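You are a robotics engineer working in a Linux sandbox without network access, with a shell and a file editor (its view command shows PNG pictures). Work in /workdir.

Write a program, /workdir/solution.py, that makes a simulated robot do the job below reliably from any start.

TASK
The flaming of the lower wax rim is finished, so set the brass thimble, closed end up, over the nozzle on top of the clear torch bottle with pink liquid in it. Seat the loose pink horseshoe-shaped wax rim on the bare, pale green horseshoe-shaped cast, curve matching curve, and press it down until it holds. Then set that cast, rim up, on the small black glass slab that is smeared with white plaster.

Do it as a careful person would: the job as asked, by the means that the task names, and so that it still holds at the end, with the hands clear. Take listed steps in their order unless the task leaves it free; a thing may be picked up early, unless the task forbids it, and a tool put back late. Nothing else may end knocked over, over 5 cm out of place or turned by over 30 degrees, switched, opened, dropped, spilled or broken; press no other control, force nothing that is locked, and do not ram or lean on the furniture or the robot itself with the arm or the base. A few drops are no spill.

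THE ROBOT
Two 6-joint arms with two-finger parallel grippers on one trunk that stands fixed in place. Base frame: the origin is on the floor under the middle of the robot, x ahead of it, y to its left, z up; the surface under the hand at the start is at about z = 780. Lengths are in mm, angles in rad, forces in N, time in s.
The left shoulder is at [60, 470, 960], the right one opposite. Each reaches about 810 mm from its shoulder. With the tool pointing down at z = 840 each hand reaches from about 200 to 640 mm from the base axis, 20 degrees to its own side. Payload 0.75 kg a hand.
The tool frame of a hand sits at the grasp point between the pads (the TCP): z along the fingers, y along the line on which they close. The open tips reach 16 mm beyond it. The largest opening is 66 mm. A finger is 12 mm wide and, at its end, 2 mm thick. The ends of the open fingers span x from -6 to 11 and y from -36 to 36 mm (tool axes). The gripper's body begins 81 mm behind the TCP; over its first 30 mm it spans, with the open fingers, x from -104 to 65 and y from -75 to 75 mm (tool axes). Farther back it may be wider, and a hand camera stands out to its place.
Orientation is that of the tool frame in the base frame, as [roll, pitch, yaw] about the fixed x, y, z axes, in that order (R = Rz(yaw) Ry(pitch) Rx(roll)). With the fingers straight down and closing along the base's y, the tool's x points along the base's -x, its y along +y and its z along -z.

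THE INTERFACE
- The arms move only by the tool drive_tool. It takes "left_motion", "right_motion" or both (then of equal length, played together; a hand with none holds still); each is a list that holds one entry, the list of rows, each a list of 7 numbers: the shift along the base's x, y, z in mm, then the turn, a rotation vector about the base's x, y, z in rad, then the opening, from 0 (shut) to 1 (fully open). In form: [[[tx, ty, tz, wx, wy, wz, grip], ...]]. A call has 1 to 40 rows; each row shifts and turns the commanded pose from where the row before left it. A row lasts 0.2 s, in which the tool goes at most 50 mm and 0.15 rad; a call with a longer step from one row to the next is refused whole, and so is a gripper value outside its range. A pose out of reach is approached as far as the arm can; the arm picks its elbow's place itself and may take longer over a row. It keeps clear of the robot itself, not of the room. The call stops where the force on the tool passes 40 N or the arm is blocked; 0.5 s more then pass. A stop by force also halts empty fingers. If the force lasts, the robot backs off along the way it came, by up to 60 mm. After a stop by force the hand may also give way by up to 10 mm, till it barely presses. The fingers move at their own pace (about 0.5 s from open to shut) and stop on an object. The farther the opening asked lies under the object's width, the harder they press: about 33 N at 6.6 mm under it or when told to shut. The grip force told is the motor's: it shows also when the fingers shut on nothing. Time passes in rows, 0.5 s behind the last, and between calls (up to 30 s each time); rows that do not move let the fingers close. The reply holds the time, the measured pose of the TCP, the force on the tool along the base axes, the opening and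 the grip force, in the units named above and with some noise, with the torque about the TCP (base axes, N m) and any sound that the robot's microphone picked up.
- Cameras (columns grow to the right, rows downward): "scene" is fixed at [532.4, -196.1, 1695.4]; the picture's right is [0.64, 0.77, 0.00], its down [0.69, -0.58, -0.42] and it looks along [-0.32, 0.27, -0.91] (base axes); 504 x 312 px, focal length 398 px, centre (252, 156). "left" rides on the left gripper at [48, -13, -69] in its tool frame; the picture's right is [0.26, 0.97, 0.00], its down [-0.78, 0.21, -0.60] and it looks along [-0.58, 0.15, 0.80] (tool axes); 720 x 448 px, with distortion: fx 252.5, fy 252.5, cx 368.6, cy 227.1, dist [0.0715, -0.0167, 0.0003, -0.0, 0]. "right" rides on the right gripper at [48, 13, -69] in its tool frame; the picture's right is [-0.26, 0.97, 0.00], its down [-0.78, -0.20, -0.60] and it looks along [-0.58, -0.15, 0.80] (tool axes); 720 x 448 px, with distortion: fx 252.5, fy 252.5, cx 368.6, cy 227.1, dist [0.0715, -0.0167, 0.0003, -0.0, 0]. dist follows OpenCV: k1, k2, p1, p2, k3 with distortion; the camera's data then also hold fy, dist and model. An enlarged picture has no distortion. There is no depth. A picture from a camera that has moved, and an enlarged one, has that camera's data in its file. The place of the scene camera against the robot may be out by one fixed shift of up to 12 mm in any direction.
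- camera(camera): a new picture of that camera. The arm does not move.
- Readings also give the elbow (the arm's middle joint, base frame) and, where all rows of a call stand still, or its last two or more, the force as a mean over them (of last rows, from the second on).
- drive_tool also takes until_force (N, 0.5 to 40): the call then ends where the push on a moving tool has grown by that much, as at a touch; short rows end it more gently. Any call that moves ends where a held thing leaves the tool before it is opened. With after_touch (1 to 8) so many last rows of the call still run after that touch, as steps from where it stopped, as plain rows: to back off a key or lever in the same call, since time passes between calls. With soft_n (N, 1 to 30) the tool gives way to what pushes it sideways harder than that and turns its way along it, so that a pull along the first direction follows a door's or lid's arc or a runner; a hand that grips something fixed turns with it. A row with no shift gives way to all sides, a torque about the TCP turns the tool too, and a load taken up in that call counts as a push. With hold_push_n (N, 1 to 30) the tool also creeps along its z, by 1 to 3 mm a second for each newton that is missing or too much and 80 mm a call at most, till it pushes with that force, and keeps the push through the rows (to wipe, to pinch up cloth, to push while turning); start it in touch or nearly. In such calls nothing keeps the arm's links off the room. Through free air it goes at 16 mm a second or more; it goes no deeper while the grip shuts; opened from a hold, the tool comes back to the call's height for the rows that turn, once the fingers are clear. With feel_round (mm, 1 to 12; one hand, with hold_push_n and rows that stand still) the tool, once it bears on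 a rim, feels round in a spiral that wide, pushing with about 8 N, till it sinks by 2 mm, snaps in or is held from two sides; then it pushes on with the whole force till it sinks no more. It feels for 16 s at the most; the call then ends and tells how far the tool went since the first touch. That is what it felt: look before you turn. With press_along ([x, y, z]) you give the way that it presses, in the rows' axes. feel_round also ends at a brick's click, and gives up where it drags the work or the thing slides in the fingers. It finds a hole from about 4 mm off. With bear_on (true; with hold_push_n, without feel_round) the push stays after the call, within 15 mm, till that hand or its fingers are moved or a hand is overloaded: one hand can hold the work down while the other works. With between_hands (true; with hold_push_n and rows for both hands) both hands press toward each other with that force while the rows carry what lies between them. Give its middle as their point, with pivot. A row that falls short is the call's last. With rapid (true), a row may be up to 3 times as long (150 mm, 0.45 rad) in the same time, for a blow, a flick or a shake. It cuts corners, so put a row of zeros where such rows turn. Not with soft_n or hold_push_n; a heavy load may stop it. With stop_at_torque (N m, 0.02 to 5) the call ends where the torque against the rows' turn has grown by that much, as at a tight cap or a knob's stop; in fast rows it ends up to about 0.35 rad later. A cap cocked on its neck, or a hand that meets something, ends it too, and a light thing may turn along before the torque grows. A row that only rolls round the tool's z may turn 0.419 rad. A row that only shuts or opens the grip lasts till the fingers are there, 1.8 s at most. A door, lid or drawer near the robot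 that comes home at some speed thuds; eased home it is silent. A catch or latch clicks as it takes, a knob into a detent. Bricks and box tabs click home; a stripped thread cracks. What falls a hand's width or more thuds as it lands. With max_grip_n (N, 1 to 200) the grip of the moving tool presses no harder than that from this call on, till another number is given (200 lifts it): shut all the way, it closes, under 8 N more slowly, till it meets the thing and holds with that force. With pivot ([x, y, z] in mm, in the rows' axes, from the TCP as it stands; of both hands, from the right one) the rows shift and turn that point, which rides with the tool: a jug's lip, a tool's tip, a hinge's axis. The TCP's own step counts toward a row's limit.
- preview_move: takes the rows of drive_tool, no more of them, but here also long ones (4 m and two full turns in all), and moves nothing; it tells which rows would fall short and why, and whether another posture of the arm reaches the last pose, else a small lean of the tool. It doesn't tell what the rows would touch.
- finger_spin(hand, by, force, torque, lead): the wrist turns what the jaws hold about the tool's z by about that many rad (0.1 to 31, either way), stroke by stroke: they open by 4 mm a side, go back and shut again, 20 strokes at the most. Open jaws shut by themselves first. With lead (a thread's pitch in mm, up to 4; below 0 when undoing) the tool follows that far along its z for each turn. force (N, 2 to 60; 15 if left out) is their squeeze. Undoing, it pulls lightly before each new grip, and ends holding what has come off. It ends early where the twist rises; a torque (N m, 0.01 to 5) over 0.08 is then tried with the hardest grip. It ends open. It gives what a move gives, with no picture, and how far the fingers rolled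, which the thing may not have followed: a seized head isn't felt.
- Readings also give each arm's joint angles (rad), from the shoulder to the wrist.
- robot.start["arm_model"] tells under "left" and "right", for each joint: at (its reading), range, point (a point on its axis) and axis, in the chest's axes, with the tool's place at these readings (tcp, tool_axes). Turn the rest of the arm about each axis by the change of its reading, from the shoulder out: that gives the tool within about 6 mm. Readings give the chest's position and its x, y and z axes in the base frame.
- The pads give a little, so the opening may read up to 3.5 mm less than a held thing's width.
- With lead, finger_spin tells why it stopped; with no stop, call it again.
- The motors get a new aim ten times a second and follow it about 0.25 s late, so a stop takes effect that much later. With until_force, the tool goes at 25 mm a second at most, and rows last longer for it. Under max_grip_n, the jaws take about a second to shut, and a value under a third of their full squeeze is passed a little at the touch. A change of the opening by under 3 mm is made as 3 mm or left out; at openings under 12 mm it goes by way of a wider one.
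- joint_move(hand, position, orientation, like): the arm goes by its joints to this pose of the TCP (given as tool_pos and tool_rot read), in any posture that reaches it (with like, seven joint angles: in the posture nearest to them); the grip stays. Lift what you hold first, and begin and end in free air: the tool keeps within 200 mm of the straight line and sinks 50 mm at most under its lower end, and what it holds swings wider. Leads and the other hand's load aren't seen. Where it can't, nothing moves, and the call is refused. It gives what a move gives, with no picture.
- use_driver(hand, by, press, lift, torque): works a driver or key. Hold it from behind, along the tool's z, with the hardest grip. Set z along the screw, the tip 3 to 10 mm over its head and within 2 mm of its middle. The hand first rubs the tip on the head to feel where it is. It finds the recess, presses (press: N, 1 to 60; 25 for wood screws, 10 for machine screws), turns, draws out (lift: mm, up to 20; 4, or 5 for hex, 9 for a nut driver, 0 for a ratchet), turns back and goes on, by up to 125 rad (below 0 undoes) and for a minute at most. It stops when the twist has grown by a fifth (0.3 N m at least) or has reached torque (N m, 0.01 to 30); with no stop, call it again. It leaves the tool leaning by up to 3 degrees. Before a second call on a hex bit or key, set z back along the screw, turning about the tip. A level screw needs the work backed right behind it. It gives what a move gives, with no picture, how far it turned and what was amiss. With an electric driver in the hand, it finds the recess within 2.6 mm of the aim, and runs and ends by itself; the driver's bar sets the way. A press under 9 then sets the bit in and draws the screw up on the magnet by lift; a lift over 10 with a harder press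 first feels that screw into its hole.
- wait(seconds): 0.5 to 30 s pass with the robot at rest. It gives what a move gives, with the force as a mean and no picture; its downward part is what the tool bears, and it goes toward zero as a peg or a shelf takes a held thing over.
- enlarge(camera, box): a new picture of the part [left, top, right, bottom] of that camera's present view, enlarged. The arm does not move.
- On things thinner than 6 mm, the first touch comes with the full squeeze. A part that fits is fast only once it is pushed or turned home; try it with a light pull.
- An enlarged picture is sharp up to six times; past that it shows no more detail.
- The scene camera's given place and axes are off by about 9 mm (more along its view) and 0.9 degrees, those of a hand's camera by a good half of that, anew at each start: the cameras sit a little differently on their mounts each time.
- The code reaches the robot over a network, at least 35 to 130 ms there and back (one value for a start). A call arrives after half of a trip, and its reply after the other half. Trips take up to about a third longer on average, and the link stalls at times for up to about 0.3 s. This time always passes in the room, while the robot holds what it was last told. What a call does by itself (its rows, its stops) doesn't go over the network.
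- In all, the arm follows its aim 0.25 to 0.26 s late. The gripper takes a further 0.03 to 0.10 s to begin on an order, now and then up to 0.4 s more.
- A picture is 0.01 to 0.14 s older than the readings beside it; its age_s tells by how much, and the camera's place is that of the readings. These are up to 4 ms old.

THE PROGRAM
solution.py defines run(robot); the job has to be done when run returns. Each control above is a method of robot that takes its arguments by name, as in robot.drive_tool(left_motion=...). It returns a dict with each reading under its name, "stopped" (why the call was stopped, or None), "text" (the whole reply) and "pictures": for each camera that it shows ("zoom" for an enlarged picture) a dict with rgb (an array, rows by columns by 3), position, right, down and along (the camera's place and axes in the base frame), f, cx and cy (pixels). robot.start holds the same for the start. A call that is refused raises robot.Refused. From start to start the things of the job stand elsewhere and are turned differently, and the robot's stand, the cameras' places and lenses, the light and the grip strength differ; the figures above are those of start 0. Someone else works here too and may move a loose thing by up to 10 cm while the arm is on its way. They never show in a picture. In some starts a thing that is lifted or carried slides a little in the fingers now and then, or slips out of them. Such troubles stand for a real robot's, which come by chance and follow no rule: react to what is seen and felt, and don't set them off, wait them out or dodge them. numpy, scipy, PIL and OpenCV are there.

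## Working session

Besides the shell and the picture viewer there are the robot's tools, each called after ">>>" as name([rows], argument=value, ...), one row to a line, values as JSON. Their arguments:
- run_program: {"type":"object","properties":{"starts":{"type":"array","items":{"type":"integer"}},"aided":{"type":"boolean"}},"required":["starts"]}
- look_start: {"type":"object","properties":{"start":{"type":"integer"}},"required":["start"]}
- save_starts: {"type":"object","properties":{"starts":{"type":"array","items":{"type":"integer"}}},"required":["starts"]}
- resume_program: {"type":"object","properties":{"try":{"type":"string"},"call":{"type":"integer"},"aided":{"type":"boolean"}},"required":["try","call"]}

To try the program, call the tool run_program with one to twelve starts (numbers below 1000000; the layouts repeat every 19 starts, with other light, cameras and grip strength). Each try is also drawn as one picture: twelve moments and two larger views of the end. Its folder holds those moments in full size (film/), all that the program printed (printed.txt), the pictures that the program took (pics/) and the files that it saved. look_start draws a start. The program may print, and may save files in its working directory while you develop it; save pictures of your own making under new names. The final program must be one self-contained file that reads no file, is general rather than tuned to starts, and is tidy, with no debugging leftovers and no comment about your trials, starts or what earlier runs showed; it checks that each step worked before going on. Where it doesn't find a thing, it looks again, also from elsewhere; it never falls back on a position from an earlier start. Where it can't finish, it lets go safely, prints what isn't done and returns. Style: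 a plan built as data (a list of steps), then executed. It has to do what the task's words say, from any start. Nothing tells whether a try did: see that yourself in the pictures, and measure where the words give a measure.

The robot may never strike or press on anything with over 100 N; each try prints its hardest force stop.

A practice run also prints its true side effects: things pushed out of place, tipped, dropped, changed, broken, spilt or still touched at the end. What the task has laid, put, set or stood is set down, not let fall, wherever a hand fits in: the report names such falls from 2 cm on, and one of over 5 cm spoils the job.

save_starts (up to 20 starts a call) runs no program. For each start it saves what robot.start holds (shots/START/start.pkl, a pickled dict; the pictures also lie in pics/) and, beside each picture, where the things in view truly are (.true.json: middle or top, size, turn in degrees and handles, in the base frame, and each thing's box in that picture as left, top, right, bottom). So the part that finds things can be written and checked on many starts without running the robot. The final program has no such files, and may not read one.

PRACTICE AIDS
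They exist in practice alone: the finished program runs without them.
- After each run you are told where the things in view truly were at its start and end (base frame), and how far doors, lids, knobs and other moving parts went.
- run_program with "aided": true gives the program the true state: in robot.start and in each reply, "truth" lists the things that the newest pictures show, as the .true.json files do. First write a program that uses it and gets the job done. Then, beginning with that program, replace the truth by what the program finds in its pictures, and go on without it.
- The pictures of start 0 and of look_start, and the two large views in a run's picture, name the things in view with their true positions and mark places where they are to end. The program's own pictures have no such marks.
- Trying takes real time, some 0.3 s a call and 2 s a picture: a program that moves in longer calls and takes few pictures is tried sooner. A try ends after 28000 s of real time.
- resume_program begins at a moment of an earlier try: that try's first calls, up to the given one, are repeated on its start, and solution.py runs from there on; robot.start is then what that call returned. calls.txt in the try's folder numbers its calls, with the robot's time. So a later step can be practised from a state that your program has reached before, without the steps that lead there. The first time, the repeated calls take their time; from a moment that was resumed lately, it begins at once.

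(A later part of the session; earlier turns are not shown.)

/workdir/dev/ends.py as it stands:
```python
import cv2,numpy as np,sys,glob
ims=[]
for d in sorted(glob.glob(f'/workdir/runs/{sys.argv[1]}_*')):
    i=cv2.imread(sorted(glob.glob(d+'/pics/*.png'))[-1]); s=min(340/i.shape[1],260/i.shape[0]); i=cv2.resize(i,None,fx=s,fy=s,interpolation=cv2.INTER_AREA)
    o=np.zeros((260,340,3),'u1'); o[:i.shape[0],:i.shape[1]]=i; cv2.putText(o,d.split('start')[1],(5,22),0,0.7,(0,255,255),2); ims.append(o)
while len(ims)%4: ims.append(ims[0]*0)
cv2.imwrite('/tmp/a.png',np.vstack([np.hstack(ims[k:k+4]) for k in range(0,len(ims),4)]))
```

View /tmp/a.png

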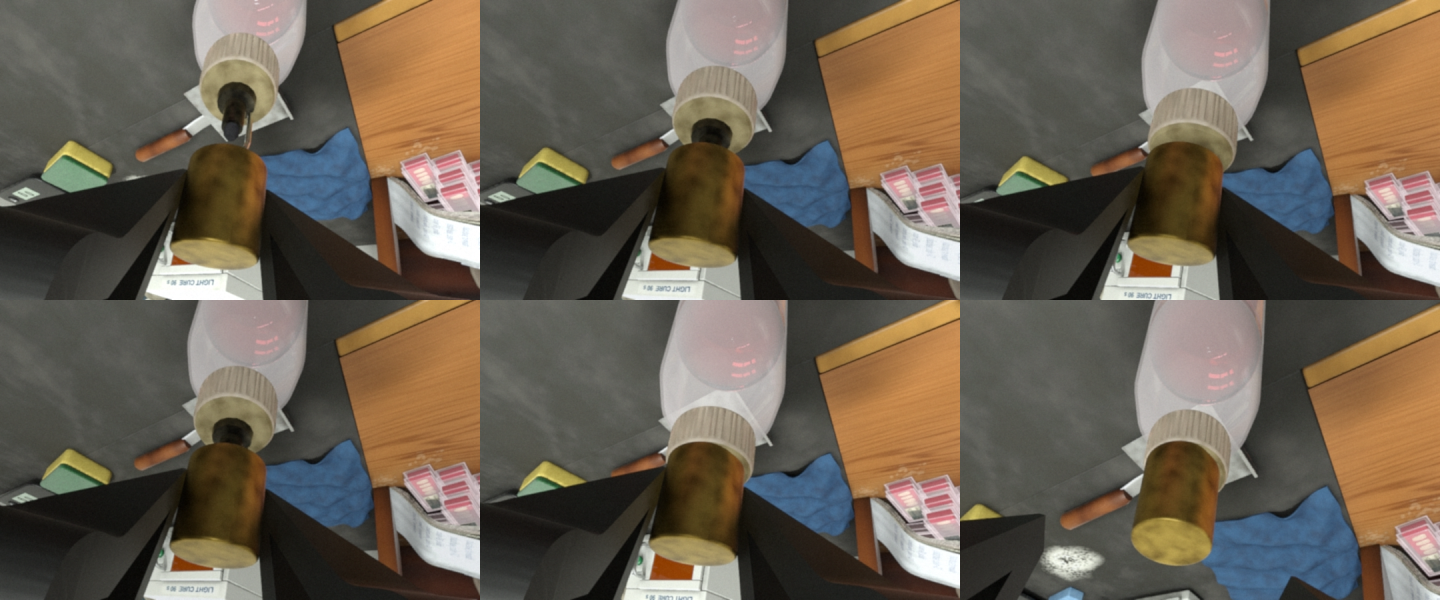

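>>> run_program(starts=[348,349,350,351,352,353,354,355,356,357,358,359])

```text
start 348: the program ran to its end; ended at 138 s after 99 calls; force stops 0; side effects: none; picture: runs/056_start348/film.png
truly, at the start (base frame, mm): tall snuffing thimble middle [279.0, 17.0, 797.0], turned -81.0 degrees; torch head middle [480.0, -85.0, 916.0], turned -172.0 degrees; lower jaw cast middle [362.0, 164.0, 791.0], turned 142.0 degrees; mixing slab middle [505.0, 125.0, 782.0], turned 33.0 degrees; lower wax rim middle [344.0, 20.0, 790.0], turned -90.0 degrees; alcohol torch middle [480.0, -85.0, 843.0], turned -172.0 degrees; plaster lump middle [520.0, 165.0, 789.0], turned 36.0 degrees; hot rim plate middle [570.0, -134.0, 789.0], turned -87.0 degrees
truly, at the end (base frame, mm): tall snuffing thimble middle [480.0, -85.0, 926.0], turned -137.0 degrees; torch head middle [480.0, -85.0, 916.0], turned -172.0 degrees; lower jaw cast middle [479.0, 112.0, 796.0], turned -117.0 degrees; mixing slab middle [505.0, 125.0, 782.0], turned 33.0 degrees; lower wax rim middle [475.0, 114.0, 809.0], turned -117.0 degrees; sponge middle [555.0, -350.0, 796.0]; alcohol torch middle [480.0, -85.0, 843.0], turned -172.0 degrees; plaster lump middle [520.0, 165.0, 789.0], turned 36.0 degrees
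truly, parts that move: curing box door turns from 0 (shut) to 115 (open) degrees: 0 at the start, 0 to 0 on the way, 0 at the end; tooth box lid turns from 0 (shut) to 170 (open) degrees: -0 at the start, -0 to -0 on the way, -0 at the end; tooth box lid turns from 0 (shut) to 170 (open) degrees: -0 at the start, -0 to -0 on the way, -0 at the end; start button slides from 0 (shut) to 3 (open) mm: -0 at the start, -0 to -0 on the way, -0 at the end; tooth box lid turns from 0 (shut) to 170 (open) degrees: -0 at the start, -0 to -0 on the way, -0 at the end; pliers handle turns from 0 (shut) to -22 (open) degrees: 0 at the start, 0 to 0 on the way, 0 at the end
the thimble is not where it was

start 349: the program ran to its end; ended at 143 s after 114 calls; force stops 0; side effects: none; picture: runs/056_start349/film.png
truly, at the start (base frame, mm): tall snuffing thimble middle [319.0, -154.0, 797.0], turned -77.0 degrees; torch head middle [406.0, -32.0, 916.0], turned -10.0 degrees; lower jaw cast middle [404.0, 286.0, 791.0], turned 50.0 degrees; mixing slab middle [518.0, 140.0, 782.0], turned 68.0 degrees; alcohol torch middle [406.0, -32.0, 843.0], turned -10.0 degrees; lower wax rim middle [394.0, 70.0, 790.0], turned -90.0 degrees; plaster lump middle [507.0, 181.0, 789.0], turned 71.0 degrees; hot rim plate middle [620.0, -84.0, 789.0], turned -87.0 degrees
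truly, at the end (base frame, mm): tall snuffing thimble middle [406.0, -31.0, 926.0], turned -132.0 degrees; torch head middle [406.0, -32.0, 916.0], turned -10.0 degrees; lower jaw cast middle [521.0, 107.0, 796.0], turned 38.0 degrees; mixing slab middle [518.0, 140.0, 782.0], turned 68.0 degrees; plaster lump middle [507.0, 181.0, 789.0], turned 71.0 degrees; alcohol torch middle [406.0, -32.0, 843.0], turned -10.0 degrees; lower wax rim middle [525.0, 103.0, 809.0], turned 39.0 degrees
truly, parts that move: top drawer slides from 0 (shut) to 320 (open) mm: 0 at the start, 0 to 0 on the way, 0 at the end; middle drawer slides from 0 (shut) to 320 (open) mm: 0 at the start, 0 to 0 on the way, 0 at the end; curing box door turns from 0 (shut) to 115 (open) degrees: 0 at the start, 0 to 0 on the way, 0 at the end; tooth box lid turns from 0 (shut) to 170 (open) degrees: -0 at the start, -0 to -0 on the way, -0 at the end; tooth box lid turns from 0 (shut) to 170 (open) degrees: -0 at the start, -0 to -0 on the way, -0 at the end; pliers handle turns from 0 (shut) to -22 (open) degrees: 0 at the start, 0 to 0 on the way, 0 at the end; tooth box lid turns from 0 (shut) to 170 (open) degrees: -0 at the start, -0 to -0 on the way, -0 at the end; tooth box lid turns from 0 (shut) to 170 (open) degrees: -0 at the start, -0 to -0 on the way, -0 at the end

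start 350: the program ran to its end; ended at 142 s after 94 calls; force stops 0; side effects: none; picture: runs/056_start350/film.png
truly, at the start (base frame, mm): tall snuffing thimble middle [340.0, -263.0, 797.0], turned 153.0 degrees; torch head middle [406.0, -211.0, 916.0], turned 79.0 degrees; lower jaw cast middle [302.0, 124.0, 791.0], turned 140.0 degrees; mixing slab middle [496.0, 133.0, 782.0], turned -96.0 degrees; lower wax rim middle [344.0, -30.0, 790.0], turned -90.0 degrees; alcohol torch middle [406.0, -211.0, 843.0], turned 79.0 degrees; plaster lump middle [518.0, 96.0, 789.0], turned -93.0 degrees; hot rim plate middle [570.0, -184.0, 789.0], turned -87.0 degrees
truly, at the end (base frame, mm): tall snuffing thimble middle [406.0, -211.0, 926.0], turned 89.0 degrees; torch head middle [406.0, -211.0, 916.0], turned 79.0 degrees; lower jaw cast middle [488.0, 164.0, 796.0], turned -125.0 degrees; mixing slab middle [496.0, 133.0, 782.0], turned -96.0 degrees; alcohol torch middle [406.0, -211.0, 843.0], turned 79.0 degrees; lower wax rim middle [483.0, 167.0, 809.0], turned -126.0 degrees; sponge middle [555.0, -400.0, 796.0]; hot rim plate middle [570.0, -184.0, 789.0], turned -87.0 degrees
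truly, parts that move: kitchen scale tare button slides from 0 (shut) to 2 (open) mm: -0 at the start, -0 to -0 on the way, -0 at the end; curing box door turns from 0 (shut) to 115 (open) degrees: 0 at the start, 0 to 0 on the way, 0 at the end; start button slides from 0 (shut) to 3 (open) mm: -0 at the start, -0 to -0 on the way, -0 at the end; tooth box lid turns from 0 (shut) to 170 (open) degrees: -0 at the start, -0 to -0 on the way, -0 at the end; pliers handle turns from 0 (shut) to -22 (open) degrees: 0 at the start, 0 to 0 on the way, 0 at the end

start 351: the program ran to its end; ended at 130 s after 93 calls; force stops 0; side effects: none; picture: runs/056_start351/film.png
truly, at the start (base frame, mm): tall snuffing thimble middle [275.0, -106.0, 797.0], turned -95.0 degrees; torch head middle [426.0, -127.0, 916.0], turned -97.0 degrees; lower jaw cast middle [336.0, 253.0, 791.0], turned -27.0 degrees; mixing slab middle [482.0, 77.0, 782.0], turned 146.0 degrees; alcohol torch middle [426.0, -127.0, 843.0], turned -97.0 degrees; lower wax rim middle [344.0, 20.0, 790.0], turned -90.0 degrees; plaster lump middle [440.0, 75.0, 789.0], turned 149.0 degrees; hot rim plate middle [570.0, -134.0, 789.0], turned -87.0 degrees
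truly, at the end (base frame, mm): tall snuffing thimble middle [426.0, -127.0, 926.0], turned -78.0 degrees; torch head middle [426.0, -127.0, 916.0], turned -97.0 degrees; lower jaw cast middle [510.0, 74.0, 796.0], turned 71.0 degrees; mixing slab middle [482.0, 77.0, 782.0], turned 146.0 degrees; alcohol torch middle [426.0, -127.0, 843.0], turned -97.0 degrees; sponge middle [555.0, -350.0, 796.0]; plaster lump middle [440.0, 75.0, 789.0], turned 149.0 degrees
truly, parts that move: curing box door turns from 0 (shut) to 115 (open) degrees: 0 at the start, 0 to 0 on the way, 0 at the end; start button slides from 0 (shut) to 3 (open) mm: -0 at the start, -0 to -0 on the way, -0 at the end; dial turns from 0 (shut) to 355 (open) degrees: 0 at the start, 0 to 0 on the way, 0 at the end; tooth box lid turns from 0 (shut) to 170 (open) degrees: -0 at the start, -0 to -0 on the way, -0 at the end; tooth box lid turns from 0 (shut) to 170 (open) degrees: -0 at the start, -0 to -0 on the way, -0 at the end; tooth box lid turns from 0 (shut) to 170 (open) degrees: -0 at the start, -0 to -0 on the way, -0 at the end; pliers handle turns from 0 (shut) to -22 (open) degrees: 0 at the start, 0 to 0 on the way, 0 at the end

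start 352: the program ran to its end; ended at 124 s after 96 calls; force stops 0; side effects: none; picture: runs/056_start352/film.png
truly, at the start (base frame, mm): tall snuffing thimble middle [372.0, -84.0, 797.0], turned 132.0 degrees; torch head middle [401.0, -193.0, 916.0], turned 62.0 degrees; lower jaw cast middle [318.0, 251.0, 791.0], turned -13.0 degrees; mixing slab middle [469.0, 158.0, 782.0], turned 137.0 degrees; plaster lump middle [427.0, 163.0, 789.0], turned 140.0 degrees; lower wax rim middle [344.0, 20.0, 790.0], turned -90.0 degrees; alcohol torch middle [401.0, -193.0, 843.0], turned 62.0 degrees; hot rim plate middle [570.0, -134.0, 789.0], turned -87.0 degrees
truly, at the end (base frame, mm): tall snuffing thimble middle [400.0, -193.0, 926.0], turned 153.0 degrees; torch head middle [401.0, -193.0, 916.0], turned 62.0 degrees; lower jaw cast middle [497.0, 150.0, 796.0], turned 62.0 degrees; mixing slab middle [469.0, 158.0, 782.0], turned 137.0 degrees; alcohol torch middle [401.0, -193.0, 843.0], turned 62.0 degrees; plaster lump middle [427.0, 163.0, 789.0], turned 140.0 degrees; lower wax rim middle [501.0, 148.0, 809.0], turned 61.0 degrees; sponge middle [555.0, -350.0, 796.0]
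truly, parts that move: tooth box lid turns from 0 (shut) to 170 (open) degrees: -0 at the start, -0 to -0 on the way, -0 at the end; curing box door turns from 0 (shut) to 115 (open) degrees: 0 at the start, 0 to 0 on the way, 0 at the end; tooth box lid turns from 0 (shut) to 170 (open) degrees: -0 at the start, -0 to -0 on the way, -0 at the end; tooth box lid turns from 0 (shut) to 170 (open) degrees: -0 at the start, -0 to -0 on the way, -0 at the end; start button slides from 0 (shut) to 3 (open) mm: -0 at the start, -0 to -0 on the way, -0 at the end; pliers handle turns from 0 (shut) to -22 (open) degrees: 0 at the start, 0 to 0 on the way, 0 at the end
the thimble is not where it was

start 353: the program ran to its end; ended at 117 s after 88 calls; force stops 0; side effects: none; picture: runs/056_start353/film.png
truly, at the start (base frame, mm): tall snuffing thimble middle [340.0, -172.0, 797.0], turned 47.0 degrees; torch head middle [427.0, -108.0, 916.0], turned -47.0 degrees; lower jaw cast middle [421.0, 217.0, 791.0], turned 177.0 degrees; mixing slab middle [484.0, 62.0, 782.0], turned -120.0 degrees; alcohol torch middle [427.0, -108.0, 843.0], turned -47.0 degrees; lower wax rim middle [344.0, 20.0, 790.0], turned -90.0 degrees; plaster lump middle [489.0, 20.0, 789.0], turned -117.0 degrees; hot rim plate middle [570.0, -134.0, 789.0], turned -87.0 degrees; sponge middle [555.0, -350.0, 796.0]
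truly, at the end (base frame, mm): tall snuffing thimble middle [427.0, -108.0, 926.0], turned 9.0 degrees; torch head middle [427.0, -108.0, 916.0], turned -47.0 degrees; lower jaw cast middle [487.0, 93.0, 796.0], turned -150.0 degrees; mixing slab middle [484.0, 62.0, 782.0], turned -120.0 degrees; alcohol torch middle [427.0, -108.0, 843.0], turned -47.0 degrees; sponge middle [555.0, -350.0, 796.0]; lower wax rim middle [485.0, 97.0, 809.0], turned -150.0 degrees
truly, parts that move: curing box door turns from 0 (shut) to 115 (open) degrees: 0 at the start, 0 to 0 on the way, 0 at the end; start button slides from 0 (shut) to 3 (open) mm: -0 at the start, -0 to -0 on the way, -0 at the end; tooth box lid turns from 0 (shut) to 170 (open) degrees: -0 at the start, -0 to -0 on the way, -0 at the end; tooth box lid turns from 0 (shut) to 170 (open) degrees: -0 at the start, -0 to -0 on the way, -0 at the end; tooth box lid turns from 0 (shut) to 170 (open) degrees: -0 at the start, -0 to -0 on the way, -0 at the end; tooth box lid turns from 0 (shut) to 170 (open) degrees: -0 at the start, -0 to -0 on the way, -0 at the end; tooth box lid turns from 0 (shut) to 170 (open) degrees: -0 at the start, -0 to -0 on the way, -0 at the end; pliers handle turns from 0 (shut) to -22 (open) degrees: 0 at the start, 0 to 0 on the way, 0 at the end

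start 354: the program ran to its end; ended at 133 s after 91 calls; force stops 0; side effects: none; picture: runs/056_start354/film.png
truly, at the start (base frame, mm): tall snuffing thimble middle [260.0, -71.0, 797.0], turned 81.0 degrees; torch head middle [392.0, -57.0, 916.0], turned 95.0 degrees; lower jaw cast middle [443.0, 250.0, 791.0], turned 152.0 degrees; mixing slab middle [463.0, 56.0, 782.0], turned -5.0 degrees; alcohol torch middle [392.0, -57.0, 843.0], turned 95.0 degrees; lower wax rim middle [344.0, 20.0, 790.0], turned -90.0 degrees; plaster lump middle [499.0, 78.0, 789.0], turned -2.0 degrees; hot rim plate middle [570.0, -134.0, 789.0], turned -87.0 degrees; wax stick middle [679.0, 243.0, 785.0], turned -117.0 degrees; wax spatula middle [684.0, 280.0, 790.0], turned -130.0 degrees; wax stick middle [694.0, 239.0, 786.0], turned -120.0 degrees
truly, at the end (base frame, mm): tall snuffing thimble middle [394.0, -57.0, 926.0], turned -39.0 degrees; torch head middle [392.0, -57.0, 916.0], turned 94.0 degrees; lower jaw cast middle [435.0, 60.0, 796.0], turned -155.0 degrees; mixing slab middle [463.0, 56.0, 782.0], turned -5.0 degrees; alcohol torch middle [392.0, -57.0, 843.0], turned 94.0 degrees; lower wax rim middle [433.0, 65.0, 809.0], turned -155.0 degrees; sponge middle [555.0, -350.0, 796.0]
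truly, parts that move: tooth box lid turns from 0 (shut) to 170 (open) degrees: -0 at the start, -0 to -0 on the way, -0 at the end; curing box door turns from 0 (shut) to 115 (open) degrees: 0 at the start, 0 to 0 on the way, 0 at the end; tooth box lid turns from 0 (shut) to 170 (open) degrees: -0 at the start, -0 to -0 on the way, -0 at the end; tooth box lid turns from 0 (shut) to 170 (open) degrees: -0 at the start, -0 to -0 on the way, -0 at the end; tooth box lid turns from 0 (shut) to 170 (open) degrees: -0 at the start, -0 to -0 on the way, -0 at the end; tooth box lid turns from 0 (shut) to 170 (open) degrees: -0 at the start, -0 to -0 on the way, -0 at the end; pliers handle turns from 0 (shut) to -22 (open) degrees: 0 at the start, 0 to 0 on the way, 0 at the end

start 355: the program ran to its end; ended at 122 s after 88 calls; force stops 0; side effects: none; picture: runs/056_start355/film.png
truly, at the start (base frame, mm): tall snuffing thimble middle [322.0, -180.0, 797.0], turned 17.0 degrees; torch head middle [377.0, -87.0, 916.0], turned -92.0 degrees; lower jaw cast middle [330.0, 115.0, 791.0], turned -54.0 degrees; mixing slab middle [469.0, 171.0, 782.0], turned -160.0 degrees; alcohol torch middle [377.0, -87.0, 843.0], turned -92.0 degrees; lower wax rim middle [344.0, 20.0, 790.0], turned -90.0 degrees; plaster lump middle [446.0, 136.0, 789.0], turned -157.0 degrees; hot rim plate middle [570.0, -134.0, 789.0], turned -87.0 degrees
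truly, at the end (base frame, mm): tall snuffing thimble middle [376.0, -90.0, 926.0], turned -48.0 degrees; lower jaw cast middle [476.0, 188.0, 796.0], turned -100.0 degrees; mixing slab middle [469.0, 171.0, 782.0], turned -160.0 degrees; alcohol torch middle [377.0, -87.0, 843.0], turned -92.0 degrees; lower wax rim middle [471.0, 189.0, 809.0], turned -100.0 degrees; plaster lump middle [446.0, 136.0, 789.0], turned -157.0 degrees; sponge middle [555.0, -350.0, 796.0]
truly, parts that move: curing box door turns from 0 (shut) to 115 (open) degrees: 0 at the start, 0 to 0 on the way, 0 at the end; start button slides from 0 (shut) to 3 (open) mm: -0 at the start, -0 to -0 on the way, -0 at the end; middle drawer slides from 0 (shut) to 320 (open) mm: 0 at the start, 0 to 0 on the way, 0 at the end; tooth box lid turns from 0 (shut) to 170 (open) degrees: -0 at the start, -0 to -0 on the way, -0 at the end; tooth box lid turns from 0 (shut) to 170 (open) degrees: -0 at the start, -0 to -0 on the way, -0 at the end; tooth box lid turns from 0 (shut) to 170 (open) degrees: -0 at the start, -0 to -0 on the way, -0 at the end; pliers handle turns from 0 (shut) to -22 (open) degrees: 0 at the start, 0 to 0 on the way, 0 at the end

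start 356: the program ran to its end; ended at 149 s after 112 calls; force stops 0; side effects: none; picture: runs/056_start356/film.png
truly, at the start (base frame, mm): tall snuffing thimble middle [470.0, -19.0, 797.0], turned 86.0 degrees; torch head middle [444.0, -166.0, 916.0], turned -126.0 degrees; lower jaw cast middle [409.0, 276.0, 791.0], turned -53.0 degrees; mixing slab middle [500.0, 129.0, 782.0], turned 172.0 degrees; alcohol torch middle [444.0, -166.0, 843.0], turned -126.0 degrees; lower wax rim middle [394.0, 20.0, 790.0], turned -90.0 degrees; plaster lump middle [463.0, 109.0, 789.0], turned 175.0 degrees
truly, at the end (base frame, mm): tall snuffing thimble middle [443.0, -166.0, 926.0], turned 68.0 degrees; torch head middle [444.0, -166.0, 916.0], turned -126.0 degrees; lower jaw cast middle [515.0, 141.0, 796.0], turned -128.0 degrees; mixing slab middle [500.0, 129.0, 782.0], turned 172.0 degrees; alcohol torch middle [444.0, -166.0, 843.0], turned -126.0 degrees; lower wax rim middle [510.0, 145.0, 809.0], turned -128.0 degrees; plaster lump middle [463.0, 109.0, 789.0], turned 175.0 degrees
truly, parts that move: tooth box lid turns from 0 (shut) to 170 (open) degrees: -0 at the start, -0 to -0 on the way, -0 at the end; tooth box lid turns from 0 (shut) to 170 (open) degrees: -0 at the start, -0 to -0 on the way, -0 at the end; tooth box lid turns from 0 (shut) to 170 (open) degrees: -0 at the start, -0 to -0 on the way, -0 at the end; tooth box lid turns from 0 (shut) to 170 (open) degrees: -0 at the start, -0 to -0 on the way, -0 at the end; curing box door turns from 0 (shut) to 115 (open) degrees: 0 at the start, 0 to 0 on the way, 0 at the end; top drawer slides from 0 (shut) to 320 (open) mm: 0 at the start, 0 to 0 on the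 way, 0 at the end; start button slides from 0 (shut) to 3 (open) mm: -0 at the start, -0 to -0 on the way, -0 at the end; pliers handle turns from 0 (shut) to -22 (open) degrees: 0 at the start, 0 to 0 on the way, 0 at the end
stopped in row 10 (left hand): the held thing left the tool; the commanded pose is now the measured one

start 357: the program ran to its end; ended at 188 s after 133 calls; force stops 0; side effects: none; picture: runs/056_start357/film.png
truly, at the start (base frame, mm): tall snuffing thimble middle [251.0, -9.0, 797.0], turned 176.0 degrees; torch head middle [425.0, -67.0, 916.0], turned 145.0 degrees; lower jaw cast middle [372.0, 218.0, 791.0], turned 69.0 degrees; mixing slab middle [478.0, 86.0, 782.0], turned -13.0 degrees; alcohol torch middle [425.0, -67.0, 843.0], turned 145.0 degrees; lower wax rim middle [344.0, 20.0, 790.0], turned -90.0 degrees; plaster lump middle [517.0, 103.0, 789.0], turned -10.0 degrees; hot rim plate middle [570.0, -134.0, 789.0], turned -87.0 degrees
truly, at the end (base frame, mm): tall snuffing thimble middle [424.0, -67.0, 926.0], turned 58.0 degrees; torch head middle [425.0, -67.0, 916.0], turned 145.0 degrees; lower jaw cast middle [463.0, 74.0, 796.0], turned 47.0 degrees; mixing slab middle [478.0, 86.0, 782.0], turned -13.0 degrees; alcohol torch middle [425.0, -67.0, 843.0], turned 145.0 degrees; sponge middle [555.0, -350.0, 796.0]; lower wax rim middle [467.0, 70.0, 809.0], turned 47.0 degrees
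truly, parts that move: pliers handle turns from 0 (shut) to -22 (open) degrees: 0 at the start, 0 to 0 on the way, 0 at the end; curing box door turns from 0 (shut) to 115 (open) degrees: 0 at the start, 0 to 0 on the way, 0 at the end; start button slides from 0 (shut) to 3 (open) mm: -0 at the start, -0 to -0 on the way, -0 at the end; kitchen scale tare button slides from 0 (shut) to 2 (open) mm: -0 at the start, -0 to -0 on the way, -0 at the end; dial turns from 0 (shut) to 355 (open) degrees: 0 at the start, 0 to 0 on the way, 0 at the end; tooth box lid turns from 0 (shut) to 170 (open) degrees: -0 at the start, -0 to -0 on the way, -0 at the end; tooth box lid turns from 0 (shut) to 170 (open) degrees: -0 at the start, -0 to -0 on the way, -0 at the end; tooth box lid turns from 0 (shut) to 170 (open) degrees: -0 at the start, -0 to -0 on the way, -0 at the end

start 358: the program ran to its end; ended at 110 s after 85 calls; force stops 0; side effects: none; picture: runs/056_start358/film.png
truly, at the start (base frame, mm): tall snuffing thimble middle [451.0, -207.0, 797.0], turned -119.0 degrees; torch head middle [480.0, -110.0, 916.0], turned 72.0 degrees; lower jaw cast middle [285.0, 114.0, 791.0], turned -67.0 degrees; mixing slab middle [498.0, 76.0, 782.0], turned 24.0 degrees; alcohol torch middle [480.0, -110.0, 843.0], turned 72.0 degrees; lower wax rim middle [344.0, -30.0, 790.0], turned -90.0 degrees; hot rim plate middle [570.0, -184.0, 789.0], turned -87.0 degrees; plaster lump middle [519.0, 113.0, 789.0], turned 27.0 degrees; sponge middle [555.0, -400.0, 796.0]
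truly, at the end (base frame, mm): tall snuffing thimble middle [479.0, -111.0, 926.0], turned 159.0 degrees; torch head middle [480.0, -110.0, 916.0], turned 72.0 degrees; lower jaw cast middle [471.0, 65.0, 796.0], turned -126.0 degrees; mixing slab middle [498.0, 76.0, 782.0], turned 24.0 degrees; alcohol torch middle [480.0, -110.0, 843.0], turned 72.0 degrees; sponge middle [555.0, -400.0, 796.0]; lower wax rim middle [467.0, 68.0, 809.0], turned -126.0 degrees
truly, parts that move: curing box door turns from 0 (shut) to 115 (open) degrees: 0 at the start, 0 to 0 on the way, 0 at the end; start button slides from 0 (shut) to 3 (open) mm: -0 at the start, -0 to -0 on the way, -0 at the end; kitchen scale tare button slides from 0 (shut) to 2 (open) mm: -0 at the start, -0 to -0 on the way, -0 at the end; tooth box lid turns from 0 (shut) to 170 (open) degrees: -0 at the start, -0 to -0 on the way, -0 at the end; dial turns from 0 (shut) to 355 (open) degrees: 0 at the start, 0 to 0 on the way, 0 at the end; tooth box lid turns from 0 (shut) to 170 (open) degrees: -0 at the start, -0 to -0 on the way, -0 at the end; tooth box lid turns from 0 (shut) to 170 (open) degrees: -0 at the start, -0 to -0 on the way, -0 at the end; pliers handle turns from 0 (shut) to -22 (open) degrees: 0 at the start, 0 to 0 on the way, 0 at the end

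start 359: the program ran to its end; ended at 180 s after 111 calls; force stops 0; side effects: none; picture: runs/056_start359/film.png
truly, at the start (base frame, mm): tall snuffing thimble middle [267.0, -206.0, 797.0], turned -113.0 degrees; torch head middle [467.0, -126.0, 916.0], turned -41.0 degrees; lower jaw cast middle [326.0, 81.0, 791.0], turned -128.0 degrees; mixing slab middle [508.0, 73.0, 782.0], turned 105.0 degrees; alcohol torch middle [467.0, -126.0, 843.0], turned -41.0 degrees; lower wax rim middle [344.0, -30.0, 790.0], turned -90.0 degrees; plaster lump middle [475.0, 99.0, 789.0], turned 108.0 degrees; hot rim plate middle [570.0, -184.0, 789.0], turned -87.0 degrees; sponge middle [555.0, -400.0, 796.0]
truly, at the end (base frame, mm): tall snuffing thimble middle [466.0, -127.0, 926.0], turned 163.0 degrees; torch head middle [467.0, -126.0, 916.0], turned -41.0 degrees; lower jaw cast middle [524.0, 54.0, 796.0], turned 45.0 degrees; mixing slab middle [508.0, 73.0, 782.0], turned 105.0 degrees; alcohol torch middle [467.0, -126.0, 843.0], turned -41.0 degrees; sponge middle [555.0, -400.0, 796.0]; plaster lump middle [475.0, 99.0, 789.0], turned 108.0 degrees
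truly, parts that move: curing box door turns from 0 (shut) to 115 (open) degrees: 0 at the start, 0 to 0 on the way, 0 at the end; dial turns from 0 (shut) to 355 (open) degrees: 0 at the start, 0 to 0 on the way, 0 at the end; tooth box lid turns from 0 (shut) to 170 (open) degrees: -0 at the start, -0 to -0 on the way, -0 at the end; tooth box lid turns from 0 (shut) to 170 (open) degrees: -0 at the start, -0 to -0 on the way, -0 at the end; tooth box lid turns from 0 (shut) to 170 (open) degrees: -0 at the start, -0 to -0 on the way, -0 at the end; tooth box lid turns from 0 (shut) to 170 (open) degrees: -0 at the start, -0 to -0 on the way, -0 at the end; tooth box lid turns from 0 (shut) to 170 (open) degrees: -0 at the start, -0 to -0 on the way, -0 at the end; pliers handle turns from 0 (shut) to -22 (open) degrees: 0 at the start, 0 to 0 on the way, 0 at the end
the thimble is not where it was
```

```bash
cd /workdir && python3 dev/ends.py 056; cp /tmp/a.png /tmp/b.png; python3 -c "
import cv2
i=cv2.imread('runs/056_start356/film.png'); print(i.shape); s=1400/i.shape[1]; cv2.imwrite('/tmp/c.png',cv2.resize(i,None,fx=s,fy=s,interpolation=cv2.INTER_AREA))"; grep -n -v -E "(drive_tool|enlarge|camera)$" runs/056_start356/calls.txt | head; grep -n camera runs/056_start356/calls.txt runs/056_start357/calls.txt runs/054_start335/calls.txt
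```

```text
(1000, 1280, 3)
runs/056_start356/calls.txt:29:29 44.5 s camera
runs/056_start356/calls.txt:30:30 44.6 s camera
runs/056_start356/calls.txt:31:31 44.7 s camera
runs/056_start356/calls.txt:48:48 75.8 s camera
runs/056_start356/calls.txt:49:49 75.9 s camera
runs/056_start356/calls.txt:50:50 76.0 s camera
runs/056_start357/calls.txt:4:4 16.9 s camera
runs/056_start357/calls.txt:5:5 16.9 s camera
runs/056_start357/calls.txt:6:6 17.0 s camera
runs/056_start357/calls.txt:9:9 20.8 s camera
runs/056_start357/calls.txt:10:10 20.9 s camera
runs/056_start357/calls.txt:11:11 21.0 s camera
runs/056_start357/calls.txt:16:16 30.5 s camera
runs/056_start357/calls.txt:17:17 30.6 s camera
runs/056_start357/calls.txt:23:23 39.1 s camera
runs/056_start357/calls.txt:24:24 39.2 s camera
runs/056_start357/calls.txt:27:27 47.4 s camera
runs/056_start357/calls.txt:28:28 47.4 s camera
runs/056_start357/calls.txt:33:33 56.1 s camera
runs/056_start357/calls.txt:34:34 56.2 s camera
runs/056_start357/calls.txt:37:37 63.7 s camera
runs/056_start357/calls.txt:38:38 63.8 s camera
runs/056_start357/calls.txt:68:68 107.0 s camera
runs/056_start357/calls.txt:69:69 107.1 s camera
runs/056_start357/calls.txt:70:70 107.2 s camera
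runs/054_start335/calls.txt:94:94 131.5 s camera
runs/054_start335/calls.txt:95:95 131.6 s camera
runs/054_start335/calls.txt:96:96 131.7 s camera
```

View /tmp/b.png

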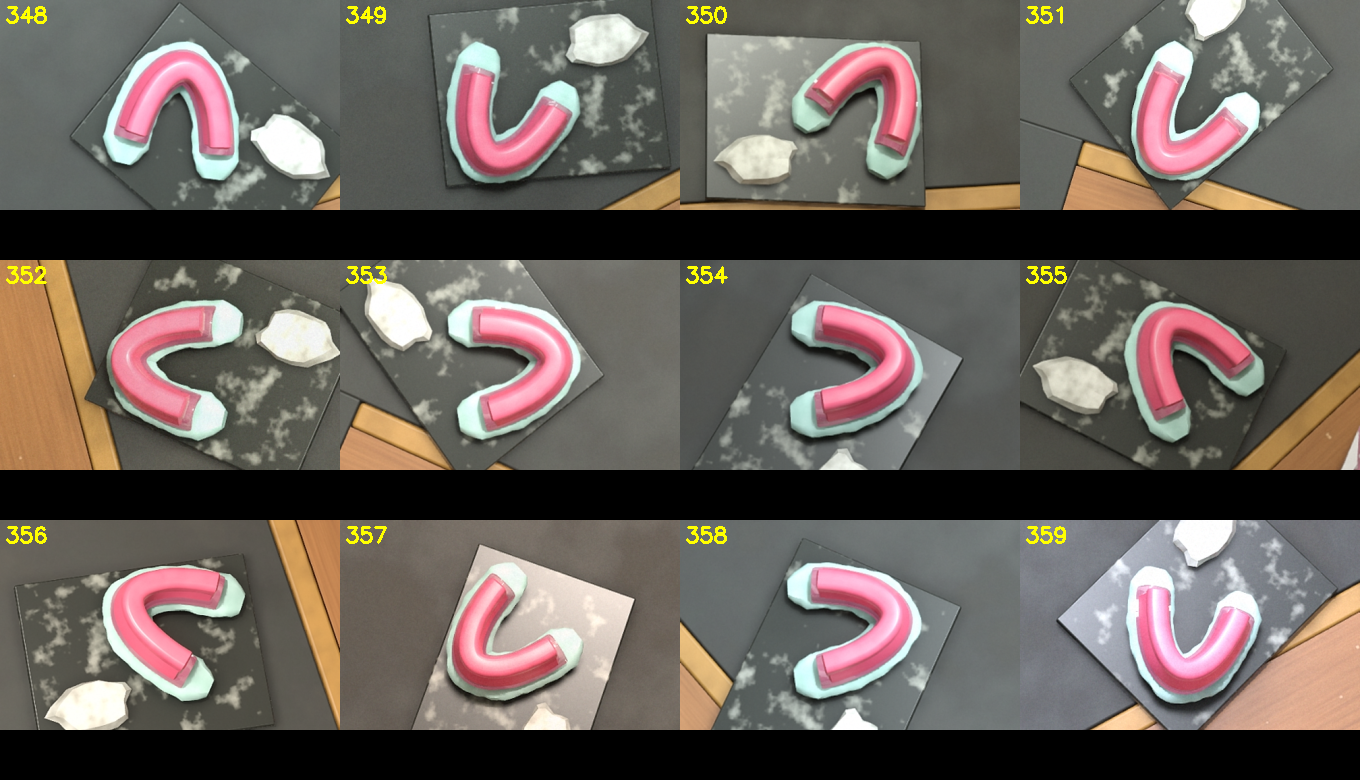

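View /tmp/c.png

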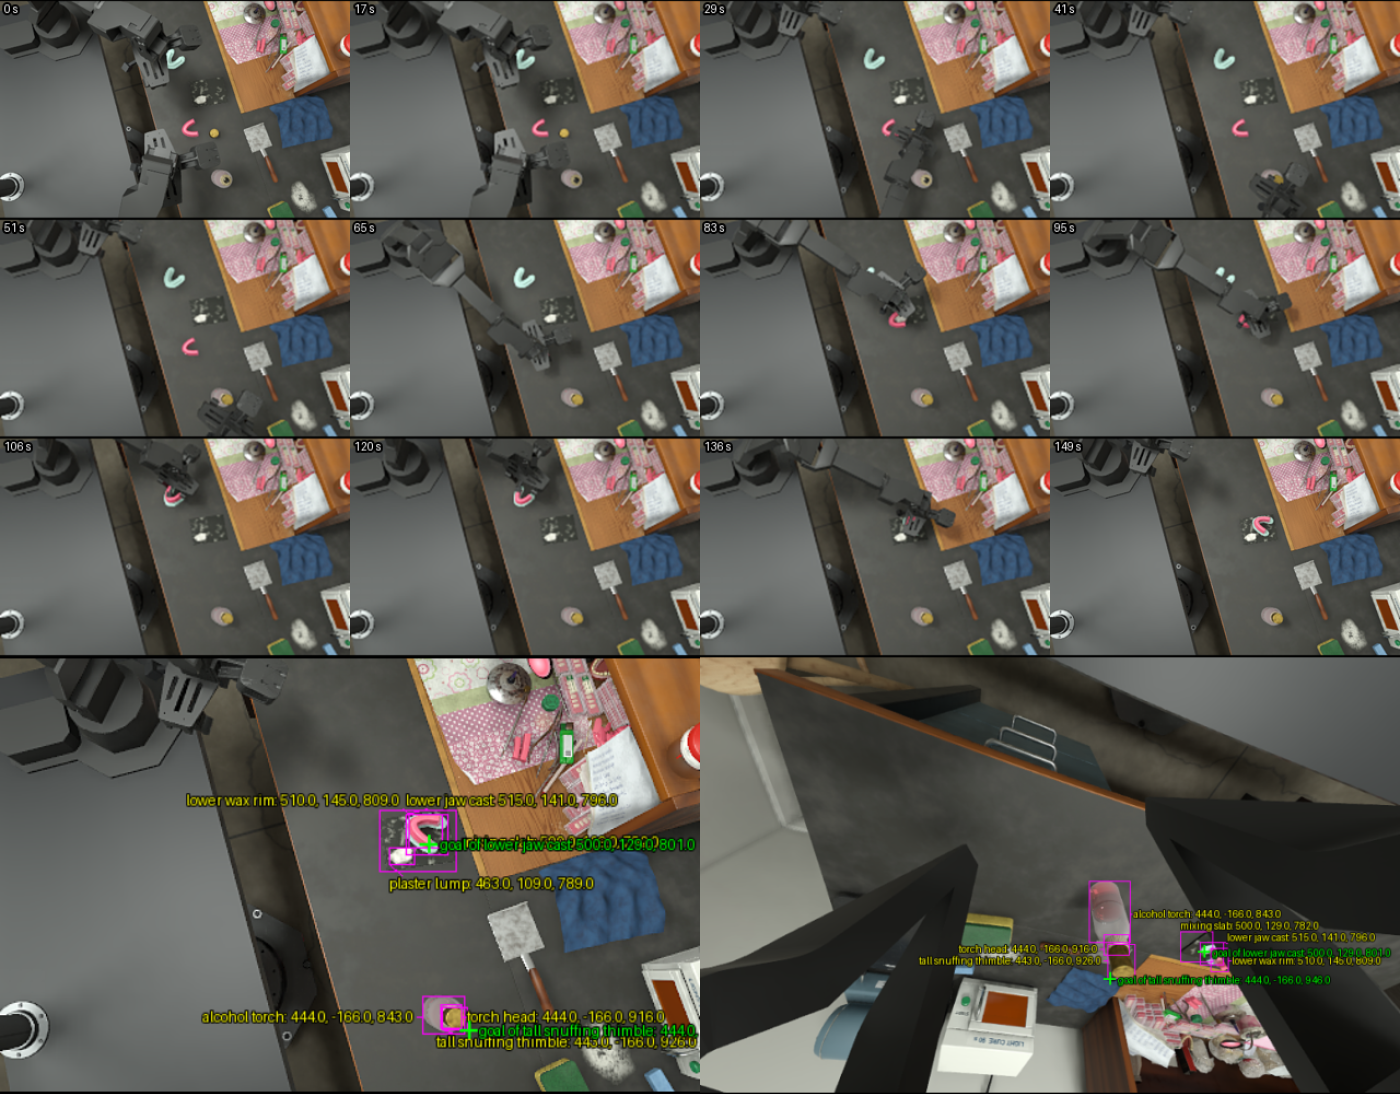

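```bash
cd /workdir && ls runs/056_start357/pics | grep png | head -48 | tr '\n' ' '; python3 - <<'E'
import cv2,glob,numpy as np
fs=sorted(glob.glob('/workdir/runs/056_start357/pics/*.png'))[:36]
ims=[]
for f in fs:
    i=cv2.imread(f); s=min(240/i.shape[1],160/i.shape[0]); i=cv2.resize(i,None,fx=s,fy=s,interpolation=cv2.INTER_AREA)
    o=np.zeros((160,240,3),'u1'); o[:i.shape[0],:i.shape[1]]=i; cv2.putText(o,f.split('/')[-1][:-4],(5,16),0,0.5,(0,255,255),1); ims.append(o)
cv2.imwrite('/tmp/a.png',np.vstack([np.hstack(ims[k:k+6]) for k in range(0,36,6)]))
E
```

```text
000_left.png 000_right.png 000_scene.png 001_zoom.png 002_zoom.png 004_zoom.png 006_left.png 007_right.png 008_scene.png 009_zoom.png 010_zoom.png 011_left.png 012_right.png 013_scene.png 014_zoom.png 015_zoom.png 019_left.png 020_scene.png 021_zoom.png 022_zoom.png 023_zoom.png 027_right.png 028_scene.png 032_left.png 033_scene.png 034_zoom.png 035_zoom.png 039_right.png 040_scene.png 044_left.png 045_scene.png 046_zoom.png 049_zoom.png 054_zoom.png 056_zoom.png 058_zoom.png 060_zoom.png 064_zoom.png 067_zoom.png 069_zoom.png 071_zoom.png 073_zoom.png 077_zoom.png 080_zoom.png 081_left.png 082_right.png 083_scene.png 084_zoom.png 
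```

View /tmp/a.png

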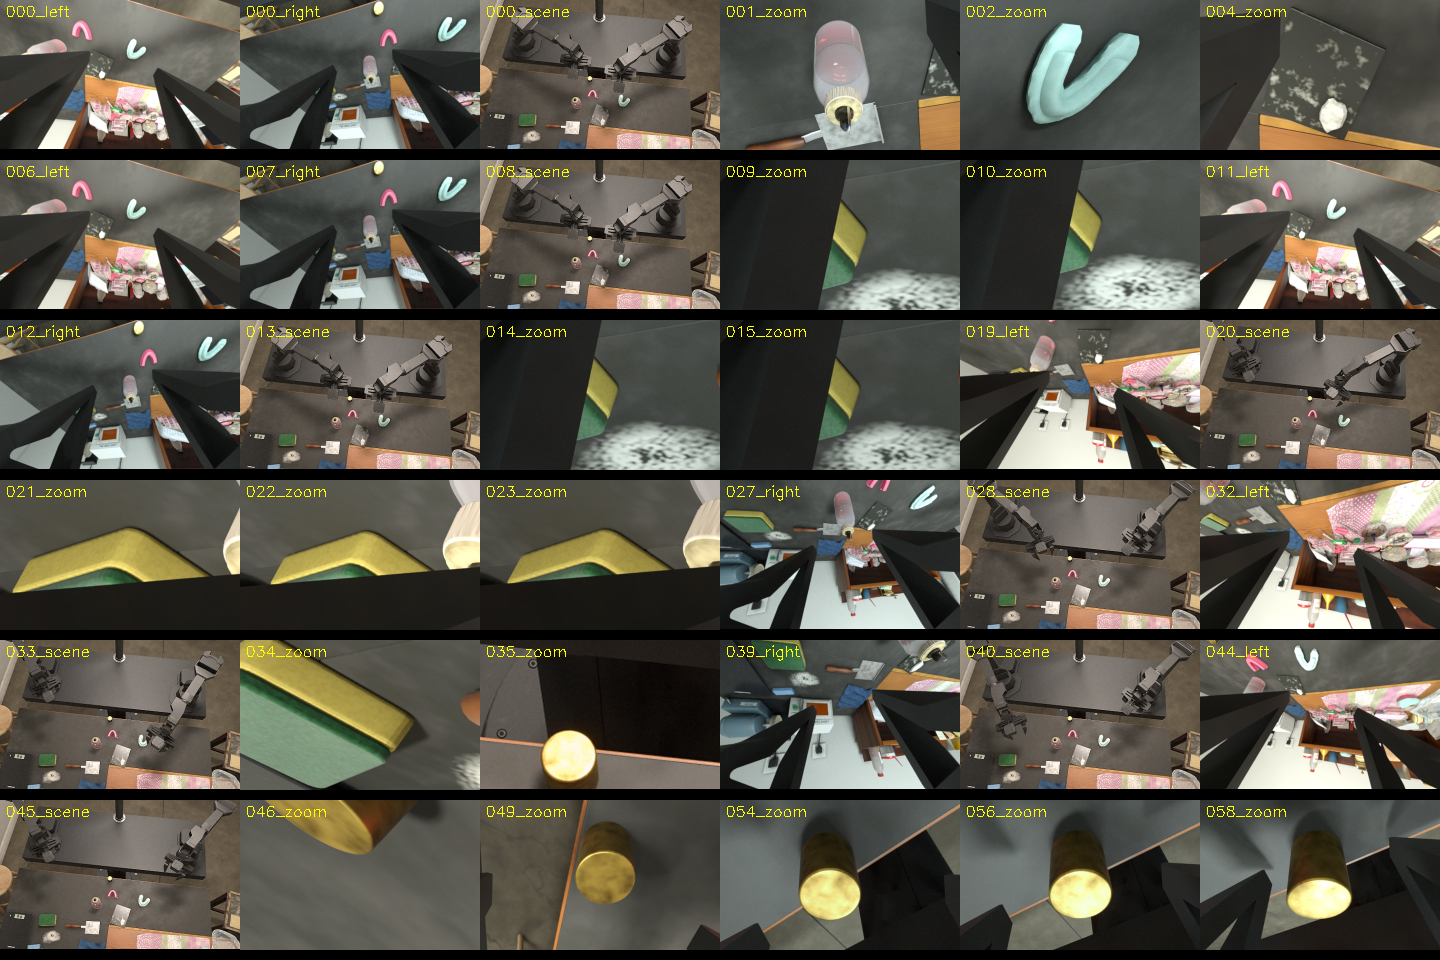

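```bash
cd /workdir && ls shots | wc -l; ls shots | sort -n | tr '\n' ' '; cat dev/t_look.py; cat dev/lib.py | head -60; cat dev/hook.py
```

```text
20
0 1 2 3 4 5 6 7 8 9 10 11 12 13 14 15 16 17 18 179 from lib import *
import lib
logs=[]; lib.LOG=lambda *a: logs.append(a) if a[0]=='fingers' else None
class Fake:
    def __init__(s,start): s.start=start
seen=set(); T=[]
for f in sorted(glob.glob('/workdir/runs/03[45]*/log.pkl')+glob.glob('/workdir/runs/028*/log.pkl')):
    r=pickle.load(open(f,'rb'))[0]['rep']
    for p in r['pictures'].values(): p['rgb']=cv2.imdecode(p['rgb'],1)
    t=time.time(); w=Worker(Fake(r),MODELS); w.look_round([]); T.append(time.time()-t)
a=np.array([l[2:] for l in logs]); print(len(a),np.percentile(a,[0,5,50,95,100],axis=0),np.mean(T))
import glob,pickle,sys,time,json
exec(''.join(open(f).read() for f in sorted(glob.glob('/workdir/src/[a-y]*.py'))))
np.set_printoptions(precision=2,suppress=True,linewidth=220)
def load(run):
    L=pickle.load(open((glob.glob(f'/workdir/runs/{run}/log.pkl') or glob.glob(f'/workdir/runs/{run}*/log.pkl'))[0],'rb'))
    for e in L:
        for p in e['rep']['pictures'].values():
            if p['rgb'].ndim<3: p['rgb']=cv2.imdecode(p['rgb'],1)
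    return L
def rpose(s,h): return frame(s[h+'_tool_pos'],Rotation.from_euler('xyz',s[h+'_tool_rot']).as_matrix())
def sheet(ims,cols,size,out='/workdir/dev/m.png'):
    o=[]
    for m in ims:
        m=np.clip(m,0,255).astype('u1'); m=m if m.ndim==3 else np.dstack([m]*3)
        s=min(size[0]/m.shape[1],size[1]/m.shape[0]); m=cv2.resize(m,(int(m.shape[1]*s),int(m.shape[0]*s)),interpolation=cv2.INTER_AREA)
        o.append(np.pad(m[...,::-1],((0,size[1]-m.shape[0]),(0,size[0]-m.shape[1]),(0,0))))
    while len(o)%cols: o.append(o[0]*0)
    cv2.imwrite(out,np.vstack([np.hstack(o[r:r+cols]) for r in range(0,len(o),cols)]))
STARTS=[1,3,4,7,8,12,14,16]


import pickle, time, os
np.set_printoptions(precision=1, suppress=True, linewidth=220)
DEV = dict(truth={}, n=0, last={}, file=None, calls=0)
TN = {'upturned rim': 'lower wax rim', 'thimble': 'tall snuffing thimble', 'torch': 'alcohol torch', 'rim': 'lower wax rim', 'cast': 'lower jaw cast', 'slab': 'mixing slab', 'cast with the rim': 'lower jaw cast', 'toppled thimble': 'tall snuffing thimble', 'upturned thimble': 'tall snuffing thimble'}
def fmt(x):
    if isinstance(x, (float, np.floating)): return f'{x:.2f}'
    return str(x)
def LOG(*a):
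    if DEV['file'] is None: DEV['file'] = open('dev.txt', 'w', buffering=1)
    if a[0] == 'examine':
        _, shot, hidden, thing, fit, contrast = a; DEV['last'][id(fit)] = (hidden, contrast, fit); return
    if a[0] in ('accept', 'reject'):
        thing, shot, find = a[1:4]; DEV['n'] += 1; txt = ''
        if find.fit is not None:
            hidden, contrast, _ = DEV['last'][id(find.fit)]; p = shot.picture
            im = np.clip(np.exp(np.moveaxis(p.colours, 0, 2)) * shot.camera.grey - 8, 0, 255).astype('u1')[..., ::-1].copy(); cov = hidden.copy()
            for part in thing.model.parts:
                X, n, l = part.solid.outline(p, find.fit.pose, cov)
                if len(X):
                    for u in p.project(apply(find.fit.pose, X)): cv2.circle(im, tuple((u * 8).astype(int)), 9, (255, 0, 0) if a[0] == 'accept' else (0, 0, 255), -1, cv2.LINE_AA, 3)
            im[cv2.morphologyEx(hidden, cv2.MORPH_GRADIENT, np.ones((2, 2))) > 0] = (0, 200, 200)
            cv2.imwrite(f"v{DEV['n']:03d}_{thing.name}.jpg", im)
            txt = f'con {contrast:.2f} ag {find.fit.agreement:.2f} len {find.fit.length:.0f}'
        if a[0] == 'accept':
            P = thing.pose; T = DEV['truth'].get(TN[thing.name]); mid = {'upturned rim': 10.4, 'thimble': 17, 'torch': 63, 'rim': 10.4, 'cast': 10.5, 'slab': 2.5, 'cast with the rim': 10.5, 'toppled thimble': 14.45, 'upturned thimble': 17}[thing.name]
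            txt += f" sur {fmt(a[4])} at {apply(P, UP * mid)} yaw {math.degrees(yaw_of(P)):.1f} tilt {math.degrees(tilt_of(P)):.1f}"
            if thing.bearer: txt += f" rel {difference(thing.place.pose @ (DOWNWARD if isinstance(thing.bearer, Hand) and 0 else np.eye(4)))[:3]} miss {thing.place.miss() * [1, 1, 1, 57, 57, 57]}"
            if T: txt += f" TRUE {T['centre']} {T.get('yaw')} {T.get('tilt')}"
        a = (a[0], f"v{DEV['n']:03d}", thing.name, shot.camera.name, f'merit {find.merit:.2f}', txt); DEV['last'] = dict(list(DEV['last'].items())[-30:])
    print(f"[{DEV['calls']}]", *map(fmt, a), file=DEV['file'])
class Rec:
    def __init__(s, r):
        s.r = r; s.start = r.start; s.Refused = r.Refused; s.log = [dict(f='start', rep=s.pack(r.start), k={})]; s.note(r.start)
    def note(s, rep):
        for t in rep.get('truth', []): DEV['truth'][t['name']] = t
    def pack(s, rep):
        return {**rep, 'pictures': {c: {**p, 'rgb': cv2.imencode('.png', p['rgb'])[1]} for c, p in rep['pictures'].items()}}
    def __getattr__(s, n):
        def f(**k):
            rep = getattr(s.r, n)(**k); s.log.append(dict(f=n, k=k, rep=s.pack(rep))); s.note(rep); DEV['calls'] += 1
            if n == 'drive_tool':
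                first = rep['text'].split('clock:')[0].strip(); extra = [l for l in rep['text'].split('\n') if 'sound' in l or 'heard' in l]
                if first or extra: LOG('TEXT', first, extra)
            return rep
        return f
    def save(s): pickle.dump(s.log, open('log.pkl', 'wb'))
plain_run = run
def run(robot):
    rb = Rec(robot)
    try: plain_run(rb)
    finally: rb.save()
```

>>> save_starts(starts=[357,341,336,359,350,319,320,321,340,348])

```text
shots/357: start.pkl, pics/000_scene.true.json, pics/000_right.true.json, pics/000_left.true.json
shots/341: start.pkl, pics/000_scene.true.json, pics/000_right.true.json, pics/000_left.true.json
shots/336: start.pkl, pics/000_scene.true.json, pics/000_right.true.json, pics/000_left.true.json
shots/359: start.pkl, pics/000_scene.true.json, pics/000_right.true.json, pics/000_left.true.json
shots/350: start.pkl, pics/000_scene.true.json, pics/000_right.true.json, pics/000_left.true.json
shots/319: start.pkl, pics/000_scene.true.json, pics/000_right.true.json, pics/000_left.true.json
shots/320: start.pkl, pics/000_scene.true.json, pics/000_right.true.json, pics/000_left.true.json
shots/321: start.pkl, pics/000_scene.true.json, pics/000_right.true.json, pics/000_left.true.json
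shots/340: start.pkl, pics/000_scene.true.json, pics/000_right.true.json, pics/000_left.true.json
shots/348: start.pkl, pics/000_scene.true.json, pics/000_right.true.json, pics/000_left.true.json
```

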